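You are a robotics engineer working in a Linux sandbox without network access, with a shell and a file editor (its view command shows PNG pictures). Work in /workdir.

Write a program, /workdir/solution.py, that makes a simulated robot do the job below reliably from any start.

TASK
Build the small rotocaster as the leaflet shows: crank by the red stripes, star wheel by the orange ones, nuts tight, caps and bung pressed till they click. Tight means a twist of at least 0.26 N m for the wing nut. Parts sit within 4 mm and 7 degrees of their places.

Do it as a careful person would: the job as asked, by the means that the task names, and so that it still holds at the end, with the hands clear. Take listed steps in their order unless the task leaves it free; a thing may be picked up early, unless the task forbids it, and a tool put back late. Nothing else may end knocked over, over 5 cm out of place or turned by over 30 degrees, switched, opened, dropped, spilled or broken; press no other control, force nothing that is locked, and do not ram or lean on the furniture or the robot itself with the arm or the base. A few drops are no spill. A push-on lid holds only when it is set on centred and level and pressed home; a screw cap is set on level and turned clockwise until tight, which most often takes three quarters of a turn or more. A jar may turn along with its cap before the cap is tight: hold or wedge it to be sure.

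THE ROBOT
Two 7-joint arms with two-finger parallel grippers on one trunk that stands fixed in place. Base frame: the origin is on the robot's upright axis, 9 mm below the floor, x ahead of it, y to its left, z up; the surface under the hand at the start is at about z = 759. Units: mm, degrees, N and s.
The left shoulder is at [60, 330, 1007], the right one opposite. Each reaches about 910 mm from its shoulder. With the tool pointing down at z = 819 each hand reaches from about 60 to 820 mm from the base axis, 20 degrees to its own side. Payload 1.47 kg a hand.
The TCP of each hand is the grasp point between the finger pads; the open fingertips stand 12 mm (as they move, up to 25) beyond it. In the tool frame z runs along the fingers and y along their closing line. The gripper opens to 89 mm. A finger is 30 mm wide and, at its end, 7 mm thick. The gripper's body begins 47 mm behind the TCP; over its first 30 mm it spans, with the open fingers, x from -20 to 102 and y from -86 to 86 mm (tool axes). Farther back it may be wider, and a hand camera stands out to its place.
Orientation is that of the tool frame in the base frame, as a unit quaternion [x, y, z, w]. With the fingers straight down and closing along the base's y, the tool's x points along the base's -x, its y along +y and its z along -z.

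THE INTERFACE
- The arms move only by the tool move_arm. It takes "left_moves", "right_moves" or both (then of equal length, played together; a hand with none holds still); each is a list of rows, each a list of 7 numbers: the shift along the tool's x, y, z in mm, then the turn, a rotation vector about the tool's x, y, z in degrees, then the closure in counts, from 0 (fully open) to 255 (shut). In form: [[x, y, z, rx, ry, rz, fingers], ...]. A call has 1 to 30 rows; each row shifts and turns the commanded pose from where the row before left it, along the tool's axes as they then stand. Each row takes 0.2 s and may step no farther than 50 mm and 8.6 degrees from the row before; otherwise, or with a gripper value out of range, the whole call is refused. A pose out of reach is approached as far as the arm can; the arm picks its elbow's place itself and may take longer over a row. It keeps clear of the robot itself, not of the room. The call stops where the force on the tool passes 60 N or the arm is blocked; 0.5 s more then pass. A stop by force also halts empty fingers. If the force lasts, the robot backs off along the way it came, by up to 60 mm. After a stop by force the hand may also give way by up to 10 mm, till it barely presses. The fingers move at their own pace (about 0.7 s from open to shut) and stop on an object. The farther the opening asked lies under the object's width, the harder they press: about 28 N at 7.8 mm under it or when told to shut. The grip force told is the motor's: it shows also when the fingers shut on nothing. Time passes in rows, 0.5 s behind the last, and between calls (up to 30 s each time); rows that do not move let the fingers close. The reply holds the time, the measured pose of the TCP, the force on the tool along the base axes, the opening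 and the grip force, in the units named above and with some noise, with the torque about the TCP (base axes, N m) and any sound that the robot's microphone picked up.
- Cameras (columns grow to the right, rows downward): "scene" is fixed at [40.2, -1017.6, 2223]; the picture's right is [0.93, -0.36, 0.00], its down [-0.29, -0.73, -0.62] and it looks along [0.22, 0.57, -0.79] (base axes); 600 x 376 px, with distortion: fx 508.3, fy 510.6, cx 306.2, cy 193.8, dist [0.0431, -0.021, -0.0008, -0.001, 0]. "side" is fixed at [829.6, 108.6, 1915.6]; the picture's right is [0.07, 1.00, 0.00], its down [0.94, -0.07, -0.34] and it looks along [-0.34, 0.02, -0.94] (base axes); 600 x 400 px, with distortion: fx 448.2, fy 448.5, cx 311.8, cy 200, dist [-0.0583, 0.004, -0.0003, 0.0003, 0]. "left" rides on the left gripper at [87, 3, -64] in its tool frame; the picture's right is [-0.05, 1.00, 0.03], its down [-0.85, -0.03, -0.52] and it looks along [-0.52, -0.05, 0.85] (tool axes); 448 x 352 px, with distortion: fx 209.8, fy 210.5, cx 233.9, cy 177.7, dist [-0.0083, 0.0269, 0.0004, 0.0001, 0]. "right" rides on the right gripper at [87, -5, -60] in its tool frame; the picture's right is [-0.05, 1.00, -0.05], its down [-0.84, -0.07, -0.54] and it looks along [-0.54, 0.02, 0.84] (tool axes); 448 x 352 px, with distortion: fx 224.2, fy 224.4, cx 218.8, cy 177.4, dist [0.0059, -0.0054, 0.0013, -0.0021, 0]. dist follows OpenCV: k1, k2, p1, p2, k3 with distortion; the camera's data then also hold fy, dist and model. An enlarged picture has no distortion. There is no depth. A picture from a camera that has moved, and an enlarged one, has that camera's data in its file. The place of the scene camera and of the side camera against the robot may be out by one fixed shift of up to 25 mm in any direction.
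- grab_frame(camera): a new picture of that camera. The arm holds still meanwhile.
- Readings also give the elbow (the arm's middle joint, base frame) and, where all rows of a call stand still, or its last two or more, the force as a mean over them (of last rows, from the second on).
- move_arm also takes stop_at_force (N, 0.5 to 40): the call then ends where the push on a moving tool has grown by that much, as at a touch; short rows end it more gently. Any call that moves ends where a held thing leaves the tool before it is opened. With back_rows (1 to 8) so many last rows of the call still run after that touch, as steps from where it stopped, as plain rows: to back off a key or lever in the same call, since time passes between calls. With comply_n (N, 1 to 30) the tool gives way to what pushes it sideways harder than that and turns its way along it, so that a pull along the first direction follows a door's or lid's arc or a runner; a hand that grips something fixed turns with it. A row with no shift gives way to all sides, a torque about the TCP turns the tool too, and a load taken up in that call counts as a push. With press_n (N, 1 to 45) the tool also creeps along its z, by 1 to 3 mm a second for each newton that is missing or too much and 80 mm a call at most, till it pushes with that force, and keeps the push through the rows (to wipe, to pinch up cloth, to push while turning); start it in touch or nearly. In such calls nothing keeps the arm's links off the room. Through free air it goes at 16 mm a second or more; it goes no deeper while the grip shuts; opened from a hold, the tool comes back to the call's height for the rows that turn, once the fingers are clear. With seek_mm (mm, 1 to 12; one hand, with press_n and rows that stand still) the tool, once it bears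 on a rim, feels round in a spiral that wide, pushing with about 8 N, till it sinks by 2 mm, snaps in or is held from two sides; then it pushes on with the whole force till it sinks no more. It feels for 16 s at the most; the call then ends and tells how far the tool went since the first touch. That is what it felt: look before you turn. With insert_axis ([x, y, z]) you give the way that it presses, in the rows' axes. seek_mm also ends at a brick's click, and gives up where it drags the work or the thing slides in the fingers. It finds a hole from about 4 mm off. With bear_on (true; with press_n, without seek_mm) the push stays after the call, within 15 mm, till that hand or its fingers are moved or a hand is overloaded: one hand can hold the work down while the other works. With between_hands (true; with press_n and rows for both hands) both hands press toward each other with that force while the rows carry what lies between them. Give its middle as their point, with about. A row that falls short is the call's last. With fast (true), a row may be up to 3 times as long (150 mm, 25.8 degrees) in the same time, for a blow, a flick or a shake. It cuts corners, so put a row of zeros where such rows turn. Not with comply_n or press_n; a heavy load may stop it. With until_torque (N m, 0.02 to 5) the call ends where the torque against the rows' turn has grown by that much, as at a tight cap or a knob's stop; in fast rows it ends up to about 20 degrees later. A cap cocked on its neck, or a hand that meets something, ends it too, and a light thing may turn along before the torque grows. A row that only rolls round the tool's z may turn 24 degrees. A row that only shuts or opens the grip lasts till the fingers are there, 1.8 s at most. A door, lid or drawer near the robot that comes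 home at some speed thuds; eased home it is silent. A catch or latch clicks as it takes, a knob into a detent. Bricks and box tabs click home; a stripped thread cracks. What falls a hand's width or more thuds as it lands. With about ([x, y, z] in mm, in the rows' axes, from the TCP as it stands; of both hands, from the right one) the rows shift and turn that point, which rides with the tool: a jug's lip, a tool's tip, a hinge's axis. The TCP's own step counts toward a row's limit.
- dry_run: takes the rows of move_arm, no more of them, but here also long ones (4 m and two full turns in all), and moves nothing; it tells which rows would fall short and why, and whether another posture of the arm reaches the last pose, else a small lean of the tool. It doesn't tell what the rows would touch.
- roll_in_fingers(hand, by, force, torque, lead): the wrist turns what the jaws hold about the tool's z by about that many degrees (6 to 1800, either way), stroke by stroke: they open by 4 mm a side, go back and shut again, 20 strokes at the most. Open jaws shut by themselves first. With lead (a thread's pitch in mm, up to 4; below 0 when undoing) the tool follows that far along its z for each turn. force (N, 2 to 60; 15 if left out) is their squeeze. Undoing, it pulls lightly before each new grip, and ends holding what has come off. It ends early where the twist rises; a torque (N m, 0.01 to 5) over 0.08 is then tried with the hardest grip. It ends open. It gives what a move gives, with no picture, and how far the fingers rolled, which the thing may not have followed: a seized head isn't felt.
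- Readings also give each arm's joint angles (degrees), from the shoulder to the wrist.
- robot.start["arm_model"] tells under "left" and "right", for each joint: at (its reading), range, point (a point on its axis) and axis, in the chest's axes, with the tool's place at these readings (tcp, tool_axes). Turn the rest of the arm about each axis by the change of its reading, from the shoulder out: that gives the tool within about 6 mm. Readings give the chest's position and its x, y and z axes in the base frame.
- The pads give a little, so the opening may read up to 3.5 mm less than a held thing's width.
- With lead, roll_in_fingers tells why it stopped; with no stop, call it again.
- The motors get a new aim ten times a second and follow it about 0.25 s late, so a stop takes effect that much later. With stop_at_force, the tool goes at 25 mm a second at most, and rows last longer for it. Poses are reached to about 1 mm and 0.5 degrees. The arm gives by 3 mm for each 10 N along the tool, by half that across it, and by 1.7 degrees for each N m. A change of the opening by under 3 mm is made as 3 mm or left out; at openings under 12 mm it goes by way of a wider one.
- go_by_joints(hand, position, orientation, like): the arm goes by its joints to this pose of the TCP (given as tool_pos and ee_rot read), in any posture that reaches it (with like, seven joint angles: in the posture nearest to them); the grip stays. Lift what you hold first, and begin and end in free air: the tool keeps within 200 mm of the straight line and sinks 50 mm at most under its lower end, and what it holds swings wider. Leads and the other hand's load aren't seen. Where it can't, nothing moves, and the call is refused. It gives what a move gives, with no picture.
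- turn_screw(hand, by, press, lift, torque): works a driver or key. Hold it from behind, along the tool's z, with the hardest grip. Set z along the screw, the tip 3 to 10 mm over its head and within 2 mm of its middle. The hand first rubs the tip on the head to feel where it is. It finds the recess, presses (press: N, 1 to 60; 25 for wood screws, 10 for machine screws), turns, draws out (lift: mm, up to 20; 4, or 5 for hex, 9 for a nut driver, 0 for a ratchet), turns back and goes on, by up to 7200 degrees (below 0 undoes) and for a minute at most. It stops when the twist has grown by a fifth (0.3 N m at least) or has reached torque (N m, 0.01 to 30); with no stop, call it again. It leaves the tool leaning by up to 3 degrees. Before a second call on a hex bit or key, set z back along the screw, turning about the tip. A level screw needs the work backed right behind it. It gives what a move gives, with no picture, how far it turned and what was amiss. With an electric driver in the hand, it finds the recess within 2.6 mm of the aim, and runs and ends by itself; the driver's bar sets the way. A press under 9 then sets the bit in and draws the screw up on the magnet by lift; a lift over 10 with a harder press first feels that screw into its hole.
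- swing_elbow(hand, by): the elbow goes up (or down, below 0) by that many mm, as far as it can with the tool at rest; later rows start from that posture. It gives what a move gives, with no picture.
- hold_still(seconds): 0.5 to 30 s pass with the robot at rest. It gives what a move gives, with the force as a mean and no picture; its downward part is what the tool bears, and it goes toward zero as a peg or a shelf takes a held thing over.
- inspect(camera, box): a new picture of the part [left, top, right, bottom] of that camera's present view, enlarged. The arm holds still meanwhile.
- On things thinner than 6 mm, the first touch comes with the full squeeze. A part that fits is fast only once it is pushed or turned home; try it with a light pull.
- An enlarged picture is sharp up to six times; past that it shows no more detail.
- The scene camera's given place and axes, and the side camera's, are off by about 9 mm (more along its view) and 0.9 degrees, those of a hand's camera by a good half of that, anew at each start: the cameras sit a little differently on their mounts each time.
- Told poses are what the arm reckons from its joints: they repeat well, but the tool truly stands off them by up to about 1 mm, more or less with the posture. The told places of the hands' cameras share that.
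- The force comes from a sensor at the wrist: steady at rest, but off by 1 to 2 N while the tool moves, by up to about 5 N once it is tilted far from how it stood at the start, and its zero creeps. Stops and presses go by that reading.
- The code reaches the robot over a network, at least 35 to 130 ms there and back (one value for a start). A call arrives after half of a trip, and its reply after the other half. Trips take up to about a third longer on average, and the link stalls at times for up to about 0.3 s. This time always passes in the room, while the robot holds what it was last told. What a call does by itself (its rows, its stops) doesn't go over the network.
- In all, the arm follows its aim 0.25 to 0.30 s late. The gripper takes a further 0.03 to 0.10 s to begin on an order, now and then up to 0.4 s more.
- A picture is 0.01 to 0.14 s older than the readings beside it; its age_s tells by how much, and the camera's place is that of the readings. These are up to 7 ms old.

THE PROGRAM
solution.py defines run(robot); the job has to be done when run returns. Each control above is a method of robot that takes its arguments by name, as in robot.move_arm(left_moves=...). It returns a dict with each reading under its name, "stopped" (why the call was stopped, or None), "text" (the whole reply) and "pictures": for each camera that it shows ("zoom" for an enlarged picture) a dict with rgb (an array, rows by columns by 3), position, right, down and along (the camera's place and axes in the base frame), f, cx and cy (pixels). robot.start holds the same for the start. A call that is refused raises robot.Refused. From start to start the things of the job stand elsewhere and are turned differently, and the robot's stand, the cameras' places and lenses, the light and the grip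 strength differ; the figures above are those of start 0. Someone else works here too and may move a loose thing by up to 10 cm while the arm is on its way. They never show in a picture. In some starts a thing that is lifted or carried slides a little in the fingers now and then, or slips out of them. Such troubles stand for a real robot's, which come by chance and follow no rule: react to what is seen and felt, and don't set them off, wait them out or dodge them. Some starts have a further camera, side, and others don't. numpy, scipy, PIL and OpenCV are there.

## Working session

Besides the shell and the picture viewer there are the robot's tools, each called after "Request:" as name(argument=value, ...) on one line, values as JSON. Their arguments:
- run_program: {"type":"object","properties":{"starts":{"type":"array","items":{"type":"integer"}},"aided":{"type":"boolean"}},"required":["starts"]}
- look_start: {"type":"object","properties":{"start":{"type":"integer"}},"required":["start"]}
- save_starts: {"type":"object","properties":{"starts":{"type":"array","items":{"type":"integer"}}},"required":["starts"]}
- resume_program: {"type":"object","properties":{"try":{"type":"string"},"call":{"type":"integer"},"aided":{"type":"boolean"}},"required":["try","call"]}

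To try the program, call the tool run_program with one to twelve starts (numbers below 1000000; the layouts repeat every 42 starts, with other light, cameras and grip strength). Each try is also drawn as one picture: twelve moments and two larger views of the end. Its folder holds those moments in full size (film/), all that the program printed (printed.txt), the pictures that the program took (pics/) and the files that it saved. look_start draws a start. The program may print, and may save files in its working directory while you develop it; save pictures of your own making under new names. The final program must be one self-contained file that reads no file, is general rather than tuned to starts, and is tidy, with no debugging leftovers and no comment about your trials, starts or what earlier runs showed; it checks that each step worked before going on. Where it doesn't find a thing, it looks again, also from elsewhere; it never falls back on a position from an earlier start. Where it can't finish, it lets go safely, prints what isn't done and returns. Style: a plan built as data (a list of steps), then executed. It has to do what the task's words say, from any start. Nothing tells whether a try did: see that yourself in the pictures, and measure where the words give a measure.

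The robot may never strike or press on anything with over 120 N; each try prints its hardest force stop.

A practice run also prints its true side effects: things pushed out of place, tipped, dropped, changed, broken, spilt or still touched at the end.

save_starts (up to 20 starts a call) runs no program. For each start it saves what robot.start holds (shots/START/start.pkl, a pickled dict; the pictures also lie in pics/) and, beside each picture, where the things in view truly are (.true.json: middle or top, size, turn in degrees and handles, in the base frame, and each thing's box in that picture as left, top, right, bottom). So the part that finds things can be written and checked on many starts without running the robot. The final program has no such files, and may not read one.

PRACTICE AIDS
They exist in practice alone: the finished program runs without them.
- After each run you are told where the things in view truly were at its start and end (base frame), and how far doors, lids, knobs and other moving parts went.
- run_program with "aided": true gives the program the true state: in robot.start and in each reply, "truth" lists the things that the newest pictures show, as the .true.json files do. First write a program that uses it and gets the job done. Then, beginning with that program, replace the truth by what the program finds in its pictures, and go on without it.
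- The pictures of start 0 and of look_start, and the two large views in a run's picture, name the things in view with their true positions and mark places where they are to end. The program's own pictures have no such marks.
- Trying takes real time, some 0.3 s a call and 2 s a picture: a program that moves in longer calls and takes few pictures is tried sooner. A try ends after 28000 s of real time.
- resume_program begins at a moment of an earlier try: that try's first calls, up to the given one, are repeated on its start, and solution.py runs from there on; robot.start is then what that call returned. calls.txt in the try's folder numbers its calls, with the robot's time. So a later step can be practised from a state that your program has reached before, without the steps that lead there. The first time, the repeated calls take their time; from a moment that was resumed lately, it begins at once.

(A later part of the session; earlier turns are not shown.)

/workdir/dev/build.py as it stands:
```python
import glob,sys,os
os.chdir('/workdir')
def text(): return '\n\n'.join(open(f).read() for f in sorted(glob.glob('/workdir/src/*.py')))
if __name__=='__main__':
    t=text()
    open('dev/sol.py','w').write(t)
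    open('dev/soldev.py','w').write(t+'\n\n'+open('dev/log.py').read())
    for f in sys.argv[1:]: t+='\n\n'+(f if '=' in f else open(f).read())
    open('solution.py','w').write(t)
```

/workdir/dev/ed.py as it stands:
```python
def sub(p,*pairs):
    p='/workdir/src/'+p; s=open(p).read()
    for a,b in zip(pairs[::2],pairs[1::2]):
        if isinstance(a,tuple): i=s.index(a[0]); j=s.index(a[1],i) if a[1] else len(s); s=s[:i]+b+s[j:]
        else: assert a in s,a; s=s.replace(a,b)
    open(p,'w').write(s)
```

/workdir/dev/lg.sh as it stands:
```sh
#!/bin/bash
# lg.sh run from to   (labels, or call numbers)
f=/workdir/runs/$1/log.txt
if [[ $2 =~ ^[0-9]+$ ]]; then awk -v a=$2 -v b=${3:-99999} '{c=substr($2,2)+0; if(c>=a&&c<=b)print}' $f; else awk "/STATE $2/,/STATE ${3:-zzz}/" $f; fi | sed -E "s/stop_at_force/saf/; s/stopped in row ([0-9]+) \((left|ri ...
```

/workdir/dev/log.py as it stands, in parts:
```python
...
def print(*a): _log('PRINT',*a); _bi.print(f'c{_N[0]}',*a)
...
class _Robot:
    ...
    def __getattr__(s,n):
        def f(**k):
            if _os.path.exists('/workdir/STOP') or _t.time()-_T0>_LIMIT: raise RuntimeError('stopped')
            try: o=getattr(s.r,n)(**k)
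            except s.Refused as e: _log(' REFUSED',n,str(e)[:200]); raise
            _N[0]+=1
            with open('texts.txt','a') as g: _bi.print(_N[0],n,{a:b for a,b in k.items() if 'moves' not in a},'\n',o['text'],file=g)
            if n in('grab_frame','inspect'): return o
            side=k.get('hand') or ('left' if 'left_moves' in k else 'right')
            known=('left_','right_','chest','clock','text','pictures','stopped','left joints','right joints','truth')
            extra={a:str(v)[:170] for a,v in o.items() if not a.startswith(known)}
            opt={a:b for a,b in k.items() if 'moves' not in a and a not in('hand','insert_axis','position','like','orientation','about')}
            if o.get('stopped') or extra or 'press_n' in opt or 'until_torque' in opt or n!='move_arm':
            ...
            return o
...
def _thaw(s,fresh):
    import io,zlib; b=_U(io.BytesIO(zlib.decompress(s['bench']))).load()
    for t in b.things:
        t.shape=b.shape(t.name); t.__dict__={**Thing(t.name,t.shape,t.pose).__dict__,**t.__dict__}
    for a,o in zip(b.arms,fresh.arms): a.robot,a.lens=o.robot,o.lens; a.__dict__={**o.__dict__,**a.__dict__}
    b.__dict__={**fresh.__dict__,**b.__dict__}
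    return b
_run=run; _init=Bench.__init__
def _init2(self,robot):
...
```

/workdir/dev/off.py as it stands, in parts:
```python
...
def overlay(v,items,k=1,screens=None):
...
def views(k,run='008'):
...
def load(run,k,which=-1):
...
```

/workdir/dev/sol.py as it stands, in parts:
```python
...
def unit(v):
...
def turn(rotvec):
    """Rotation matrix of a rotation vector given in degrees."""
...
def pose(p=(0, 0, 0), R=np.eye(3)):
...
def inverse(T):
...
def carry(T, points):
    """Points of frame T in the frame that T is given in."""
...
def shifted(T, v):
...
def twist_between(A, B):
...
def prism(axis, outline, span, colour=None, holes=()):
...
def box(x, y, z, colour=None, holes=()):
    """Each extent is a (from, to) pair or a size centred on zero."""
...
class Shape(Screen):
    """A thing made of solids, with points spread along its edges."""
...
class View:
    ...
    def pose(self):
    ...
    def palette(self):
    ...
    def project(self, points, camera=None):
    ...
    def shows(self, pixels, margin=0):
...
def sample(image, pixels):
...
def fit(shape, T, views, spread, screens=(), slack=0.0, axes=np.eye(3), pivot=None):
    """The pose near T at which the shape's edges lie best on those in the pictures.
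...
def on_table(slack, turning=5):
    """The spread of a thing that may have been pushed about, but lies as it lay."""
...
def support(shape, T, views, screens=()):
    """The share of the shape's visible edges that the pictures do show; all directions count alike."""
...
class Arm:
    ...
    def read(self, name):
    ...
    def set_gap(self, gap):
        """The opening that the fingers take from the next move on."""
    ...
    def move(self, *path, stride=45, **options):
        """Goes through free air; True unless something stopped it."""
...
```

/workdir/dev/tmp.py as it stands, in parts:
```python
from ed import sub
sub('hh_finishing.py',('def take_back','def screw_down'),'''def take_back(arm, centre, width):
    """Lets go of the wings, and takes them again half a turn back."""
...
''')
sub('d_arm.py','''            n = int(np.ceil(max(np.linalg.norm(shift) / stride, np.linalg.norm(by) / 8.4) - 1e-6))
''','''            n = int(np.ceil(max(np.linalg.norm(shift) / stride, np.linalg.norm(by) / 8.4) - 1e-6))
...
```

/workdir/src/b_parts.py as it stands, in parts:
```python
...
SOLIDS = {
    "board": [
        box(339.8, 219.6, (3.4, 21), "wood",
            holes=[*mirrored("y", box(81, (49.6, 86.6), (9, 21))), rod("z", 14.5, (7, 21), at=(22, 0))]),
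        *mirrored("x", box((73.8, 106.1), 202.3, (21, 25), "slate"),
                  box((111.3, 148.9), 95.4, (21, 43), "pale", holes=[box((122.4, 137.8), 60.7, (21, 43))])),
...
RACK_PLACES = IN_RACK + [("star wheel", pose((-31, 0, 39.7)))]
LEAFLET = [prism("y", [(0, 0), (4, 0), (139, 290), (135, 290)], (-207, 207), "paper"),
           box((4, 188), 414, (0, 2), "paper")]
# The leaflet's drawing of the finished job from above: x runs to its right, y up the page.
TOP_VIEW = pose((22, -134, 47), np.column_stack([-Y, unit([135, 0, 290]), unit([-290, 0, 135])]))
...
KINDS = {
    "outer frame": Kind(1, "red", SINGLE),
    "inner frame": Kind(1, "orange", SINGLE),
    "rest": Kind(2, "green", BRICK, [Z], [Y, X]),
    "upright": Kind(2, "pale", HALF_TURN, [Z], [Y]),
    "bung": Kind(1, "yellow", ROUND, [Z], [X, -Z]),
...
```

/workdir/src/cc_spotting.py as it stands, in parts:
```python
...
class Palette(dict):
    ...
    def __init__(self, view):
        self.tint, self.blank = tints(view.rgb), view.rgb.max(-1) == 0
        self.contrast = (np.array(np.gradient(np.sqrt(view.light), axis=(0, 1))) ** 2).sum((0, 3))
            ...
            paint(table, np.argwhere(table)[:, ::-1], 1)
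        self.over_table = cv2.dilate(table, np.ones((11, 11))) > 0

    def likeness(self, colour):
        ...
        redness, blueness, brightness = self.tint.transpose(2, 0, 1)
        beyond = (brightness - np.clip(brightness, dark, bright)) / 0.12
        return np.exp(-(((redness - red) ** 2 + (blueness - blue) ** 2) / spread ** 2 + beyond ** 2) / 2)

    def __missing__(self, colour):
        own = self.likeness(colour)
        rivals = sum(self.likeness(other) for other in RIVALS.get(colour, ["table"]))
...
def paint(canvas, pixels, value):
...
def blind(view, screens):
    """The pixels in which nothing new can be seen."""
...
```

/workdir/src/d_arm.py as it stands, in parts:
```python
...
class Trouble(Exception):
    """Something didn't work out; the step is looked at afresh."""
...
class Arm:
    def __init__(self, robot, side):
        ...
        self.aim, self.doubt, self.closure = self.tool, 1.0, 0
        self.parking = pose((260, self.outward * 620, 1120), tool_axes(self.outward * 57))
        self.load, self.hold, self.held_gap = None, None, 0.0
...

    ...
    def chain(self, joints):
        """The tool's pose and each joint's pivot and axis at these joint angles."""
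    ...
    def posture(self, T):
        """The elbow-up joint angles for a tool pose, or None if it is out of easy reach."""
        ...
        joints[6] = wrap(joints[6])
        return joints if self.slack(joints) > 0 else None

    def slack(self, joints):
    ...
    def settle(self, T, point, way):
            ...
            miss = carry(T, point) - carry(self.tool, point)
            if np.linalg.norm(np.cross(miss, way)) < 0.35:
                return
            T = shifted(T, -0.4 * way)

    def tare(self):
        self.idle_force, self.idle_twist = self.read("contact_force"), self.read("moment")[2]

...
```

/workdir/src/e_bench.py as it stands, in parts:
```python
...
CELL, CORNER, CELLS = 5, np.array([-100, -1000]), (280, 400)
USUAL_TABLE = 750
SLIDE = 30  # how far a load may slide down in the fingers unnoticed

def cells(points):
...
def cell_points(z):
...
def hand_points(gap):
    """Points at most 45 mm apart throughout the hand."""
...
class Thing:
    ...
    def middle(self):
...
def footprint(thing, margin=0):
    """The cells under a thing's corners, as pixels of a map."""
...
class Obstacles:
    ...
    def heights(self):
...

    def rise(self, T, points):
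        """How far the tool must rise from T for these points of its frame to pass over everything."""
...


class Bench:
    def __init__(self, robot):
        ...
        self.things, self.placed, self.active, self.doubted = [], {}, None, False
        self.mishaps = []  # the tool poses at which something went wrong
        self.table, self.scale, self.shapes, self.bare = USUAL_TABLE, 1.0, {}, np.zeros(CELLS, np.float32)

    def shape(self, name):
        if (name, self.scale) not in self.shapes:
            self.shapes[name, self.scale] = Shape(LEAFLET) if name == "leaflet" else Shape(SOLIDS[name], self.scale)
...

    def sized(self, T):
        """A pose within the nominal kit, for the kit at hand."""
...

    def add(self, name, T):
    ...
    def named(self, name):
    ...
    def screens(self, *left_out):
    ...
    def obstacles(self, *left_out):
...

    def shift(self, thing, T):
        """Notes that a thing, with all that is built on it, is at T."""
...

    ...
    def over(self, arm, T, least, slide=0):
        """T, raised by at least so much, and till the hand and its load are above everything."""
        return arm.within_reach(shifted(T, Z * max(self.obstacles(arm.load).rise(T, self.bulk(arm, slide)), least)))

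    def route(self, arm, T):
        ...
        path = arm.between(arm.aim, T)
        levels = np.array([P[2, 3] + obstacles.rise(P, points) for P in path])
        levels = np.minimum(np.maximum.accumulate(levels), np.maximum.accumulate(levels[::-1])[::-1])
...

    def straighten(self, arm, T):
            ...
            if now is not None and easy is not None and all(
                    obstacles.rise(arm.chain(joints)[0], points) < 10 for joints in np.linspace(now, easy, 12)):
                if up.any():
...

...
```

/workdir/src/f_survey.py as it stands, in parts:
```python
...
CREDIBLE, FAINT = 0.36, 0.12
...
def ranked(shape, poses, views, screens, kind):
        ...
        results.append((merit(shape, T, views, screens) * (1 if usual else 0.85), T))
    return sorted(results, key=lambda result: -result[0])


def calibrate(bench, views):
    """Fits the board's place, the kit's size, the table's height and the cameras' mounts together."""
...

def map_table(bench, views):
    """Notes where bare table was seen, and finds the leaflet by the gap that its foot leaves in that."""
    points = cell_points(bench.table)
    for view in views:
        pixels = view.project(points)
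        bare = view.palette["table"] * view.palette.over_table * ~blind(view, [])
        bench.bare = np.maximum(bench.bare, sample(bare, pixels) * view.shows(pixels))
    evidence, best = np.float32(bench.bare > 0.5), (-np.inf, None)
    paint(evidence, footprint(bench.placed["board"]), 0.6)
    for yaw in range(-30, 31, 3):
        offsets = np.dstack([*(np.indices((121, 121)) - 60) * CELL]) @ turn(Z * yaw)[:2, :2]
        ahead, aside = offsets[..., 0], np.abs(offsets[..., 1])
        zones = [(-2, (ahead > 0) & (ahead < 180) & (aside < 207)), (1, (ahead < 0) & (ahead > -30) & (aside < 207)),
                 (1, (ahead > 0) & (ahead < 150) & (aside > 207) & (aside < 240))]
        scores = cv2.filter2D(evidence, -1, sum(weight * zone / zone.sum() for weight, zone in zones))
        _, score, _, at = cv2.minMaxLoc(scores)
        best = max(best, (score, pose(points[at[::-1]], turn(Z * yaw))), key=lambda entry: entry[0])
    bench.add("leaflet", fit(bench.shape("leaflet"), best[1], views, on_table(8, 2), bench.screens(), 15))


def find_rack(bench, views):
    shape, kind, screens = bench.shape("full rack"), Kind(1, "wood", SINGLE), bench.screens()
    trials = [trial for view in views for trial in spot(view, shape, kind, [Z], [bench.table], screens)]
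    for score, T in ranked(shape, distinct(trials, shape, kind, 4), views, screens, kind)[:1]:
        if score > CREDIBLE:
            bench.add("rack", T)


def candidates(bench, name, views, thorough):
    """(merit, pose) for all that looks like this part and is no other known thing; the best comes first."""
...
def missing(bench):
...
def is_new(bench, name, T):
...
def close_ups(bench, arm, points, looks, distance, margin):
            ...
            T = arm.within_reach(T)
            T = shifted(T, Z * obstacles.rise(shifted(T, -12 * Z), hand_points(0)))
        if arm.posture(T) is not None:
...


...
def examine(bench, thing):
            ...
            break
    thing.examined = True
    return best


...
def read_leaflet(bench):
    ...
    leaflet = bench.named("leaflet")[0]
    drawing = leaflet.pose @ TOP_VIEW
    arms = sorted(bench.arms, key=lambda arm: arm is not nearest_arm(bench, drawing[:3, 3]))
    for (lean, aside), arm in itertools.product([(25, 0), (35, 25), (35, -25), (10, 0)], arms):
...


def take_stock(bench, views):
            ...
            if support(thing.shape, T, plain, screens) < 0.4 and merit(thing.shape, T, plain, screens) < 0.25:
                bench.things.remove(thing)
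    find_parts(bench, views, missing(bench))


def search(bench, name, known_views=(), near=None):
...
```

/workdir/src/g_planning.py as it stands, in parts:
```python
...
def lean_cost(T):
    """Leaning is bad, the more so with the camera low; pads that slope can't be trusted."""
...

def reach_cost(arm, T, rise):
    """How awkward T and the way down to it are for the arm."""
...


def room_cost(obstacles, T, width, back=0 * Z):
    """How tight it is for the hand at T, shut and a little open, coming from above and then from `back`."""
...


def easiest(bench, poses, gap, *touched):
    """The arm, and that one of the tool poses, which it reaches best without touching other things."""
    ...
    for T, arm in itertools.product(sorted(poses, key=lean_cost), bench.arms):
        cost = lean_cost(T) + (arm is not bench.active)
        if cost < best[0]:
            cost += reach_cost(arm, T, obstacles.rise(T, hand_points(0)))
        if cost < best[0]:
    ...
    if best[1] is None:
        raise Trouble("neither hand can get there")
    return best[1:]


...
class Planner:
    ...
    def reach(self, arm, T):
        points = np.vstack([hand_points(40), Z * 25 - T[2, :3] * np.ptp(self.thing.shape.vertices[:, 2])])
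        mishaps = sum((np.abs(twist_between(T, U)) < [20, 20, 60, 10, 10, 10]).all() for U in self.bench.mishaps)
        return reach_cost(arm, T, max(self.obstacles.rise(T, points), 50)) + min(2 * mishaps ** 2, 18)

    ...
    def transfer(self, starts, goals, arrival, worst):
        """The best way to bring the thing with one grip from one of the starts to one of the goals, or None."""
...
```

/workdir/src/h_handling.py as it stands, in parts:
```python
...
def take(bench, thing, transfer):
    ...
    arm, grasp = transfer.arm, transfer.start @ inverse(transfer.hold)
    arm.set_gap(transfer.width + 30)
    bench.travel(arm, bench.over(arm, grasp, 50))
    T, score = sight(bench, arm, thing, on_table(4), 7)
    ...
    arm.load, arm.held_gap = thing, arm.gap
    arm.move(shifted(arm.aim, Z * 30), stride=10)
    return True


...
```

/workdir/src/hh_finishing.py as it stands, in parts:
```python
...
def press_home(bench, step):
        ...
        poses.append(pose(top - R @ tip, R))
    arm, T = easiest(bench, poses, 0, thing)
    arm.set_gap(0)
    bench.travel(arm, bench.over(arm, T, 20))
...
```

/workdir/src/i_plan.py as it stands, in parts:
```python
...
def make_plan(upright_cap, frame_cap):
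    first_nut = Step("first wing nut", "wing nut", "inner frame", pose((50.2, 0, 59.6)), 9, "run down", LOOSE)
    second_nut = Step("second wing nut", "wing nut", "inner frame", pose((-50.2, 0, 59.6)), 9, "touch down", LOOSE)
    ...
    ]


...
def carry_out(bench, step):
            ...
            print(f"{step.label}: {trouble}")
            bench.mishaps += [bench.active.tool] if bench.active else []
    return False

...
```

View /tmp/s.png

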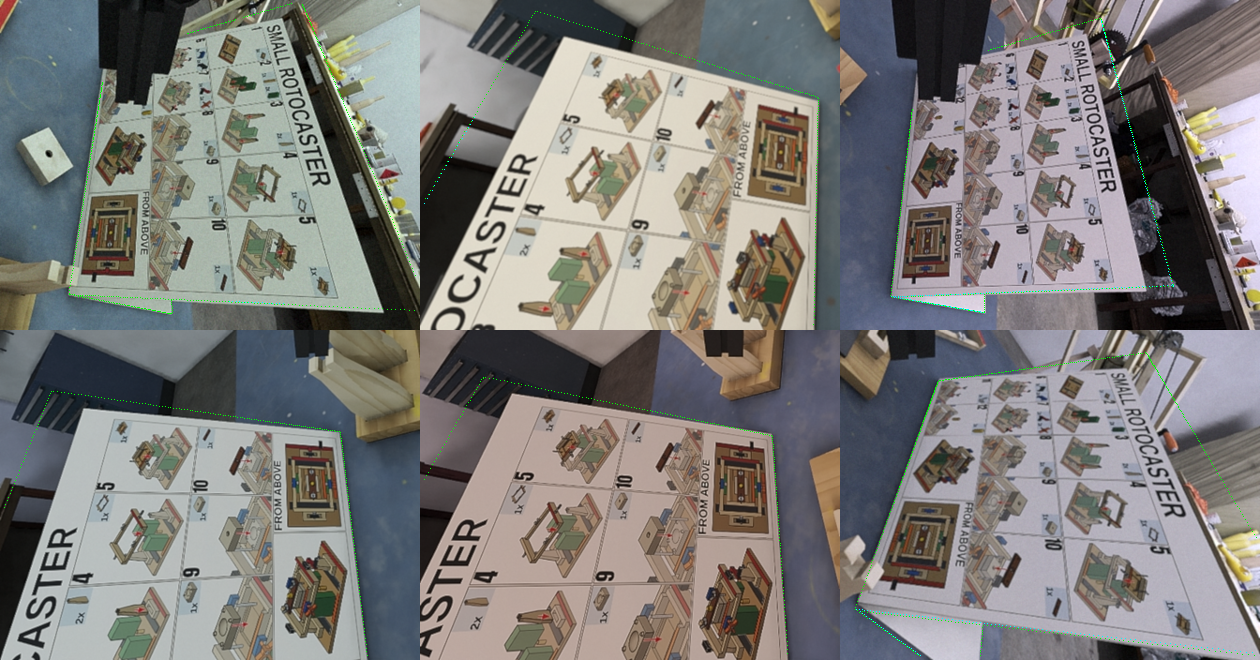

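```bash
cd /workdir/dev; python3 - <<'E'
from ed import sub
sub('f_survey.py',
('def map_table(','def find_rack('),
'''def map_table(bench, views):
    """Notes where bare table was seen."""
    points = cell_points(bench.table)
    for view in views:
        pixels = view.project(points)
        bare = view.palette["table"] * view.palette.over_table * ~blind(view, [])
        bench.bare = np.maximum(bench.bare, sample(bare, pixels) * view.shows(pixels))


def find_leaflet(bench, views):
    """Finds the leaflet, and its size, by the gap that its foot leaves in the bare table."""
    map_table(bench, views)
    evidence, best = np.float32(bench.bare > 0.5), (-np.inf,)
    paint(evidence, footprint(bench.placed["board"]), 0.6)
    for yaw, size in itertools.product(range(-30, 31, 2), np.arange(0.9, 1.11, 0.02)):
        offsets = np.dstack([*(np.indices((121, 121)) - 60) * CELL]) @ turn(Z * yaw)[:2, :2] / size
        ahead, beside = offsets[..., 0], np.abs(offsets[..., 1]) - 207
        foot = (ahead > 0) & (ahead < 180) & (beside < 0)
        zones = [(-1, foot), (-0.5, foot & (ahead < 30)), (-0.5, foot & (ahead < 90) & (beside > -30)),
                 (1, (np.abs(ahead + 15) < 15) & (beside < 0)), (1, (np.abs(ahead - 45) < 45) & (np.abs(beside - 15) < 15))]
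        scores = cv2.filter2D(evidence, -1, sum(weight * zone / zone.sum() for weight, zone in zones))
        best = max(best, (*cv2.minMaxLoc(scores)[1::2], yaw, size))
    _, at, yaw, bench.leaflet_size = best
    T = pose(cell_points(bench.table)[at[::-1]], turn(Z * yaw))
    bench.add("leaflet", fit(bench.shape("leaflet"), T, views, on_table(4, 1), bench.screens(), 7))


''',
'''    map_table(bench, views)
    find_parts''','''    find_leaflet(bench, views)
    find_parts''',
'''    return sorted(results, key=lambda result: -result[0])


def on_board''','''    return sorted([(score * bench.trust(T), T) for score, T in results], key=lambda result: -result[0])


def on_board''',
'''            T = shifted(T, Z * obstacles.rise(shifted(T, -12 * Z), hand_points(0)))''',
'''            T = shifted(T, Z * obstacles.rise(arm, shifted(T, -12 * Z), hand_points(0)))''',
'''    thing.examined = True
    return best
''','''    thing.examined = True
    return best * min(support(shape, thing.pose, views, screens) / 0.62, 1) ** 2
''',
'''    drawing = leaflet.pose @ TOP_VIEW
''','''    drawing = leaflet.pose @ np.diag([*[bench.leaflet_size] * 3, 1]) @ TOP_VIEW
''',
'''                    bench.things.remove(thing)
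                    rejected.append(T[:3, 3])
''','''                    bench.things.remove(thing)
                    rejected.append(T[:3, 3])
    bench.letdowns += rejected
''')
sub('e_bench.py',
('    def rise(self','class Bench'),
'''    def under_forearm(self, arm, T):
        """How far the things beneath stand up into the forearm's way, with the tool at T."""
        apart = self.points[self.points[:, 2] > self.table + 40][::3, None] - arm.forearm(T)
        chords = FOREARM ** 2 - (apart[..., :2] ** 2).sum(-1)
        return (apart[..., 2][chords > 0] + np.sqrt(chords[chords > 0])).max(initial=0)

    def rise(self, arm, T, points):
        """How far the tool must rise from T for these points of its frame, and the forearm, to pass over everything."""
        points = carry(T, points)
        return max((self.heights[cells(points)] - points[:, 2]).max() + 22, self.under_forearm(arm, T))


''',
'SLIDE = 30 ','FOREARM = 110  # the room that the forearm needs round its axis\nSLIDE = 30 ',
'''        self.table, self.scale, self.shapes, self.bare = USUAL_TABLE, 1.0, {}, np.zeros(CELLS, np.float32)
''','''        self.letdowns = []  # the points at which a part seemed to lie, but didn't
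        self.table, self.bare = USUAL_TABLE, np.zeros(CELLS, np.float32)
        self.scale, self.leaflet_size, self.shapes = 1.0, 1.0, {}
''',
('        if (name, self.scale) not in','    def sized('),
'''        scale = self.leaflet_size if name == "leaflet" else self.scale
        if (name, scale) not in self.shapes:
            self.shapes[name, scale] = Shape(SOLIDS[name], scale)
        return self.shapes[name, scale]

''',
'''    def shift(self, thing''','''    def trust(self, T):
        """How far to believe a sighting at T, after the letdowns there."""
        return 0.6 ** sum(np.linalg.norm(T[:3, 3] - point) < 25 for point in self.letdowns)

    def shift(self, thing''',
'.rise(T, self.bulk','.rise(arm, T, self.bulk','obstacles.rise(P,','obstacles.rise(arm, P,','obstacles.rise(arm.chain','obstacles.rise(arm, arm.chain')
sub('b_parts.py','''LEAFLET = [prism("y", [(0, 0), (4, 0), (139, 290), (135, 290)], (-207, 207), "paper"),
           box(''','''SOLIDS["leaflet"] = [prism("y", [(0, 0), (4, 0), (139, 290), (135, 290)], (-207, 207), "paper"),
                     box(''')
sub('g_planning.py',
('def reach_cost(','def room_cost('),
'''def reach_cost(obstacles, arm, T, points):
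    """How awkward it is for the arm to come down to T from where these points of the tool clear everything."""
    slack = np.inf
    for P in (T, shifted(T, Z * max(obstacles.rise(arm, T, points), 50))):
        joints = arm.posture(P)
        if joints is None:
            return np.inf
        slack = min(slack, arm.slack(joints))
    return np.inf if obstacles.under_forearm(arm, T) else max(20 - slack, 0) * 0.2


''',
'reach_cost(arm, T, obstacles.rise(T, hand_points(0)))','reach_cost(obstacles, arm, T, hand_points(0))',
'reach_cost(arm, T, max(self.obstacles.rise(T, points), 50))','reach_cost(self.obstacles, arm, T, points)')
sub('d_arm.py',
'''        return joints if self.slack(joints) > 0 else None
''','''        from_other_arm = np.linalg.norm((self.chain(joints)[1] - self.shoulder * [1, -1, 1])[:, :2], axis=1).min()
        return joints if self.slack(joints) > 0 and from_other_arm > 275 else None

    def forearm(self, T):
        """Points from about the elbow to the wrist, with the tool at T."""
        back = T[:3, 3] - 247 * T[:3, 2]
        part_way = 0.42 * (back - self.shoulder)
        elbow = self.shoulder + part_way + Z * np.sqrt(max(295 ** 2 - part_way @ part_way, 0))
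        return np.linspace(elbow, back + 76 * unit(np.cross(T[:3, 2], np.cross(elbow - back, T[:3, 2]))), 9)
''',
'pose((260, self.outward * 620, 1120)','pose((280, self.outward * 680, 1120)',
'''            T = shifted(T, -0.4 * way)
''','''            T = shifted(T, -0.4 * way)
        if np.linalg.norm(miss) > 3:
            raise Trouble(f"the {self.side} hand can't get to its place")
''',
'''            if np.linalg.norm(np.cross(miss, way)) < 0.35:''','''            if np.linalg.norm(np.cross(miss, way)) < 0.35 and abs(miss @ way) < 3:''')
sub('i_plan.py','''        bench.things.remove(thing)
        search''','''        bench.things.remove(thing)
        bench.letdowns.append(thing.pose[:3, 3])
        search''')
sub('cc_spotting.py',
'''        beyond = (brightness - np.clip(brightness, dark, bright)) / 0.12
''','''        beyond = (brightness - np.clip(brightness, dark, bright)) / 0.12
        if colour == "steel":  # it may mirror something dark, but glints all the same
            glint = cv2.blur(np.hypot(*np.gradient(brightness)), (3, 3))
            beyond *= np.clip((0.09 - glint) / 0.05, 0, 1)
''')
E
cd ..; python3 dev/build.py dev/log.py "_LIMIT=12000"; cd dev; cat > sv.py <<'E'
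from off import *
for a in sys.argv[1:]:
    r,k=map(int,a.split(':')); b,V=load(r,k,0); views=[v for v in V[:24] if v.name=='wide']; t=time.time()
    b.things[:]=[x for x in b.things if x.name in('board',)]; b.bare*=0; find_leaflet(b,views); find_rack(b,views); o=[]
    for n in KINDS:
        acc=[];rej=0
        for s,T in candidates(b,n,views,False):
            if s>CREDIBLE and is_new(b,n,T): b.add(n,T); acc.append(round(100*s))
            elif all(np.linalg.norm(carry(T,b.shape(n).middle)-x.middle)>25 for x in b.named(n)) and round(100*s)>rej: rej=round(100*s); rp=T[:2,3].round()
        if n=='wing nut' or not acc or min(acc)<50 or rej>min(acc)-20: o.append(f'{n[:4]}{acc}{rej or ""}'.replace(' ',''))
    print(a,round(time.time()-t),missing(b),*o,*[t.middle[:2].round() for t in b.named('wing nut')],rp)
E
(python3 sv.py 25:2 25:3 25:5 25:6 & python3 sv.py 24:1 18:0 17:4; wait)
```

```text
Traceback (most recent call last):
  File "/workdir/dev/sv.py", line 3, in <module>
    r,k=map(int,a.split(':')); b,V=load(r,k,0); views=[v for v in V[:24] if v.name=='wide']; t=time.time()
                                   ~~~~^^^^^^^
  File "/workdir/dev/off.py", line 45, in load
    b=sd._thaw(s,f)
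  File "/workdir/dev/soldev.py", line 2422, in _thaw
    t.shape=b.shape(t.name); t.__dict__={**Thing(t.name,t.shape,t.pose).__dict__,**t.__dict__}
            ~~~~~~~^^^^^^^^
  File "/workdir/dev/soldev.py", line 1166, in shape
    scale = self.leaflet_size if name == "leaflet" else self.scale
            ^^^^^^^^^^^^^^^^^
AttributeError: 'Bench' object has no attribute 'leaflet_size'
Traceback (most recent call last):
  File "/workdir/dev/sv.py", line 3, in <module>
    r,k=map(int,a.split(':')); b,V=load(r,k,0); views=[v for v in V[:24] if v.name=='wide']; t=time.time()
                                   ~~~~^^^^^^^
  File "/workdir/dev/off.py", line 45, in load
    b=sd._thaw(s,f)
  File "/workdir/dev/soldev.py", line 2422, in _thaw
    t.shape=b.shape(t.name); t.__dict__={**Thing(t.name,t.shape,t.pose).__dict__,**t.__dict__}
            ~~~~~~~^^^^^^^^
  File "/workdir/dev/soldev.py", line 1166, in shape
    scale = self.leaflet_size if name == "leaflet" else self.scale
            ^^^^^^^^^^^^^^^^^
AttributeError: 'Bench' object has no attribute 'leaflet_size'
```

```bash
cd /workdir/dev; python3 - <<'E'
s=open('log.py').read()
s=s.replace("    b.__dict__={**fresh.__dict__,**b.__dict__}\n","").replace("    for t in b.things:\n        t.shape","    b.__dict__={**fresh.__dict__,**b.__dict__}\n    for t in b.things:\n        t.shape")
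s=s.replace("'left joints','right joints','truth')","'left joints','right joints','truth','hardest','stops so')")
open('log.py','w').write(s)
from ed import sub
sub('e_bench.py','''        self.mishaps = []  # the tool poses at which something went wrong
''','''        self.venture, self.mishaps = [], []  # the tool pose now aimed at, and those at which something went wrong
''')
sub('h_handling.py','''    arm.set_gap(transfer.width + 30)
''','''    bench.venture = [grasp]
    arm.set_gap(transfer.width + 30)
''','''    arm.move(shifted(arm.aim, Z * 30), stride=10)
''','''    arm.move(shifted(arm.aim, Z * 30), stride=10)
    bench.venture = [transfer.goal @ inverse(transfer.hold)]
''')
sub('hh_finishing.py','''    arm, T = easiest(bench, poses, 0, thing)
''','''    arm, T = easiest(bench, poses, 0, thing)
''')
sub('g_planning.py','''        mishaps = sum((np.abs(twist_between(T, U)) < [20, 20, 60, 10, 10, 10]).all() for U in self.bench.mishaps)
''','','min(2 * mishaps ** 2, 18)','mishap_cost(self.bench, T)',
'def easiest(','''def mishap_cost(bench, T):
    """Tool poses at which things keep going wrong are shunned."""
    mishaps = sum((np.abs(twist_between(T, U)) < [20, 20, 20, 17, 17, 17]).all() for U in bench.mishaps)
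    return min(2 * mishaps ** 2, 18)


def easiest(''',
'''        cost = lean_cost(T) + (arm is not bench.active)
''','''        cost = lean_cost(T) + mishap_cost(bench, T) + (arm is not bench.active)
''',
'''        raise Trouble("neither hand can get there")
''','''        raise Trouble("neither hand can get there")
    bench.venture = [best[2]]
''')
sub('i_plan.py','bench.mishaps += [bench.active.tool] if bench.active else []','bench.mishaps, bench.venture = bench.mishaps + bench.venture, []')
E
cd ..; python3 dev/build.py dev/log.py "_LIMIT=12000"; cd dev; (python3 sv.py 25:2 25:3 25:5 25:6 & python3 sv.py 24:1 18:0 17:4; wait) 2>&1 | tail -12
```

```text
24:1 16 [] upri[66,47] uppe[60]52 wing[55,53]31 [ 331. -136.] [ 500. -287.] [222. 219.]
18:0 15 [] uppe[72]61 wing[59,55]40 [ 570. -264.] [ 374. -183.] [192. 460.]
17:4 20 [] star[40]13 peg[47]18 wing[61,52]17 [ 420. -194.] [ 650. -193.] [238. 269.]
25:2 15 [] uppe[69]58 wing[60,55]31 [ 674. -371.] [ 403. -322.] [268.  -2.]
25:3 15 [] star[43]8 uppe[66]57 wing[54,47]35 [ 624. -215.] [ 290. -407.] [ 263. -611.]
25:5 15 ['star wheel'] star[]32 uppe[70]70 wing[63,61]36 [ 639. -313.] [ 601. -222.] [204. -81.]
25:6 14 [] uppe[65]62 lowe[48]30 wing[60,40]37 [ 455. -468.] [ 196. -480.] [ 263. -312.]
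```

```bash
cd /workdir/dev; cat > t_.py <<'E'
from off import *
b,V=load(25,6,0); views=[v for v in V[:24] if v.name=='wide']
b.things=[t for t in b.things if t.name!='wing nut']
ims=[]
for i in (5,7):
    v=views[i]; ims.append(overlay(v,b.screens(),1.3)); m=v.palette['steel']*~blind(v,b.screens())
    ims.append(cv2.resize(np.dstack([m,m,m*v.palette.over_table])*255,ims[-1].shape[1::-1]).astype(np.uint8)[::-1,::-1])
cv2.imwrite('/tmp/s.png',np.vstack([np.hstack(ims[:2]),np.hstack(ims[2:])]))
E
python3 t_.py && echo ok
```

```text
ok
```

View /tmp/s.png

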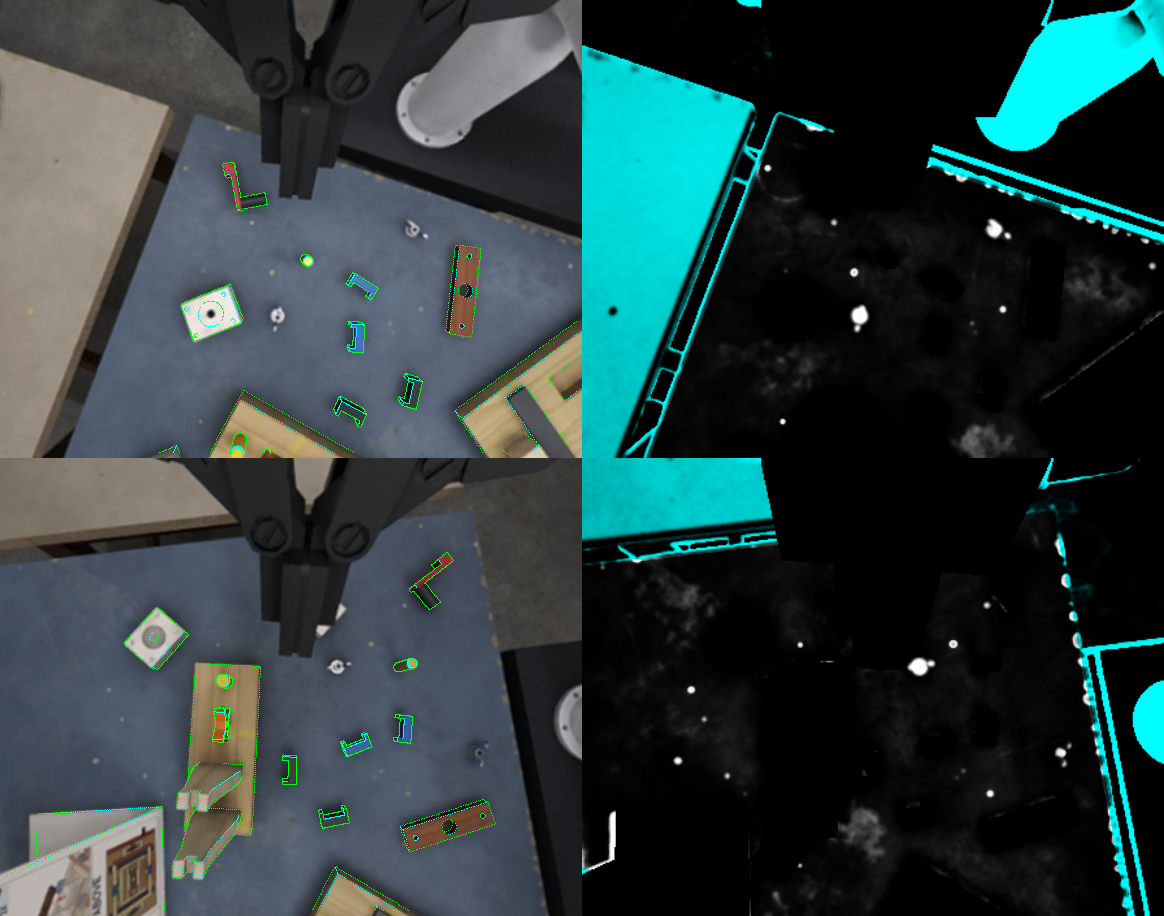

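```bash
cd /workdir/dev; python3 - <<'E'
from ed import sub
sub('cc_spotting.py','cv2.dilate(table, np.ones((11, 11))) > 0','table > 0')
E
cd ..; python3 dev/build.py dev/log.py "_LIMIT=12000"; cd dev; (python3 sv.py 25:2 25:3 25:5 25:6 & python3 sv.py 24:1 18:0 17:4; wait) 2>&1 | tail -12; cd ..; dev/lg.sh 025_start2 540 600 | grep -v "host \|{p1}" | cut -c1-170
```

```text
24:1 15 [] upri[66,47] uppe[60]52 wing[55,53]31 [ 331. -136.] [ 500. -287.] [222. 219.]
18:0 14 [] uppe[72]61 wing[59,55]38 [ 570. -264.] [ 374. -183.] [230.  13.]
17:4 20 [] star[40]13 peg[47]18 wing[61,52]26 [ 420. -194.] [ 650. -193.] [699. 639.]
25:2 14 [] uppe[69]58 wing[60,55]32 [ 674. -371.] [ 403. -322.] [936. 675.]
25:3 13 [] star[43]8 uppe[66]57 wing[54,47]35 [ 624. -215.] [ 290. -407.] [965. 548.]
25:5 15 ['star wheel'] star[]32 uppe[70]70 wing[63,61]33 [ 639. -313.] [ 601. -222.] [200. 250.]
25:6 14 [] uppe[65]62 lowe[48] wing[60,37]33 [ 455. -468.] [ 263. -312.] [210. 168.]
[c541 p110] go_b l
[c544 p110] go_b r
[c546 p111] sight star wheel [.5 -.3 .7] [-.2 -. .2] sup .8
[c553 p111] r {} stopped in row 5 (right hand): the held thing left the tool; the commanded pose is now the measured one [693.7 -332.4 862.9] F [-1.1 -1. 1.1] M [.2 .02 .
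[c553 p111] PRINT star wheel: the star wheel has slipped out of the fingers
[c555 p111] (state)
[c561 p114] cand star wheel False (0.43, [686, -386, 749]) (0.26, [680, -384, 763]) (0.08, [790, -313, 781])
[c561 p114] cand wing nut False (0.32, [673, -370, 742]) (0.26, [323, -534, 742]) (0.24, [283, -104, 742]) (0.24, [291, -158, 742])
[c561 p114] take star wheel right 28.17 [52, 37] w 41.55 [686. -386. 749.]
[c564 p114] go_b r
[c566 p115] sight star wheel [1.9 3.8 2.5] [1.7 . -1.3] sup .66
[c575 p116] hand star wheel [3.4 -.2 14.8] [. -2.5 .] sup .51
[c576 p117] sight inner frame [-.8 -.2 .6] [. . .] sup .92
[c579 p117] r {saf: 4} TOUCH [556.2 22.3 933.9] F [-.8 -.8 .5] M [.16 -.03 .04] g 39.4
[c579 p117] PRINT star wheel: the star wheel met something on its way down
[c581 p117] set_down [310. 30. 769.]
[c583 p118] hand star wheel [-. -. -.] [. . .] sup .2
[c589 p118] (state)
[c595 p121] cand star wheel False (0.57, [300, 43, 763]) (0.57, [300, 43, 763]) (0.26, [290, 55, 749]) (0.0, [794, -312, 781])
[c595 p121] cand wing nut False (0.57, [299, 8, 742]) (0.48, [299, 8, 742]) (0.48, [300, 8, 742]) (0.45, [299, 8, 742])
[c595 p121] take star wheel right 2.89 [0, 0] w 41.55 [300. 43. 763.]
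[c597 p122] sight star wheel [.1 -.2 .] [-. -. -.1] sup .87
```

```bash
cd /workdir; for r in 018_start0 018_start1 018_start3 024_start1 025_start2 025_start3 025_start5; do echo $r; dev/lg.sh $r "star wheel" "lower mould" | grep "take\|hand star\|PRINT\|set_down\|SHORT\|CHECK" | awk '!/hand star/ || p!~/hand star/ {print} {p=$0}' | cut -c1-90; done
```

```text
018_start0
[c666 p132] take star wheel right 4.82 [15, 15] w 39.5 [648. -293. 779.]
[c675 p134] hand star wheel [-.2 . -.4] [.1 -.5 -.] sup .78
[c686 p136] SHORT -2.61
[c689 p137] hand star wheel [.1 -. -.2] [. .3 -.] sup .81
[c701 p141] PRINT star wheel: the star wheel doesnt sit in its place
[c709 p144] take star wheel left 25.27 [37, 53] w 39.5 [433. 294. 766.]
[c718 p146] hand star wheel [.1 -.2 -.4] [-. .1 .] sup .88
[c726 p148] SHORT -3.49
[c729 p149] hand star wheel [-. -. .] [. .1 .1] sup .89
[c733 p150] CHECK short .88 [.2 -.9 .] [-. -. .]
018_start1
018_start3
024_start1
[c616 p120] take star wheel right 2.98 [8, 7] w 45.54 [733. -351. 800.]
[c625 p121] PRINT star wheel: the star wheel has slipped out of the fingers
[c633 p124] take star wheel right 26.14 [53, 37] w 45.54 [652. -281. 765.]
[c648 p126] hand star wheel [-.7 .4 .] [-.2 -.1 .2] sup .64
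[c656 p128] SHORT -4.98
[c659 p129] hand star wheel [-.6 -. .7] [. .5 -.] sup .8
[c663 p130] CHECK [.1 -1.1 -.2 2.2 .3 -.5]
025_start2
[c539 p110] take star wheel right 28.57 [52, 37] w 41.55 [730. -369. 749.]
[c553 p111] PRINT star wheel: the star wheel has slipped out of the fingers
[c561 p114] take star wheel right 28.17 [52, 37] w 41.55 [686. -386. 749.]
[c575 p116] hand star wheel [3.4 -.2 14.8] [. -2.5 .] sup .51
[c579 p117] PRINT star wheel: the star wheel met something on its way down
[c581 p117] set_down [310. 30. 769.]
[c583 p118] hand star wheel [-. -. -.] [. . .] sup .2
[c595 p121] take star wheel right 2.89 [0, 0] w 41.55 [300. 43. 763.]
[c606 p123] hand star wheel [.1 -.4 -.1] [.1 -.3 -.] sup .79
[c615 p125] SHORT -2.37
[c618 p126] hand star wheel [-. . -.1] [. .1 .] sup .78
[c622 p127] CHECK [.3 -1.6 -.6 .4 -.1 -.4]
025_start3
[c603 p113] take star wheel right 3.49 [7, 8] w 39.52 [772. -408. 764.]
[c616 p115] hand star wheel [-.2 .2 -.5] [. .4 -.1] sup .83
[c627 p117] SHORT -6.22
[c630 p118] hand star wheel [.3 . -.3] [-. -.1 .] sup .74
[c634 p119] CHECK [-.1 2. -1.4 -.5 -.1 .4]
025_start5
[c515 p109] take star wheel right 3.14 [0, 0] w 41.0 [710. -316. 792.]
[c527 p111] hand star wheel [.4 -.2 -.2] [.1 -.2 -.] sup .76
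[c537 p113] SHORT -3.72
[c540 p114] hand star wheel [.1 -.1 -.1] [.1 -.1 -.1] sup .75
[c544 p115] CHECK [.2 -1.5 -1.1 -1. .9 -.7]
```

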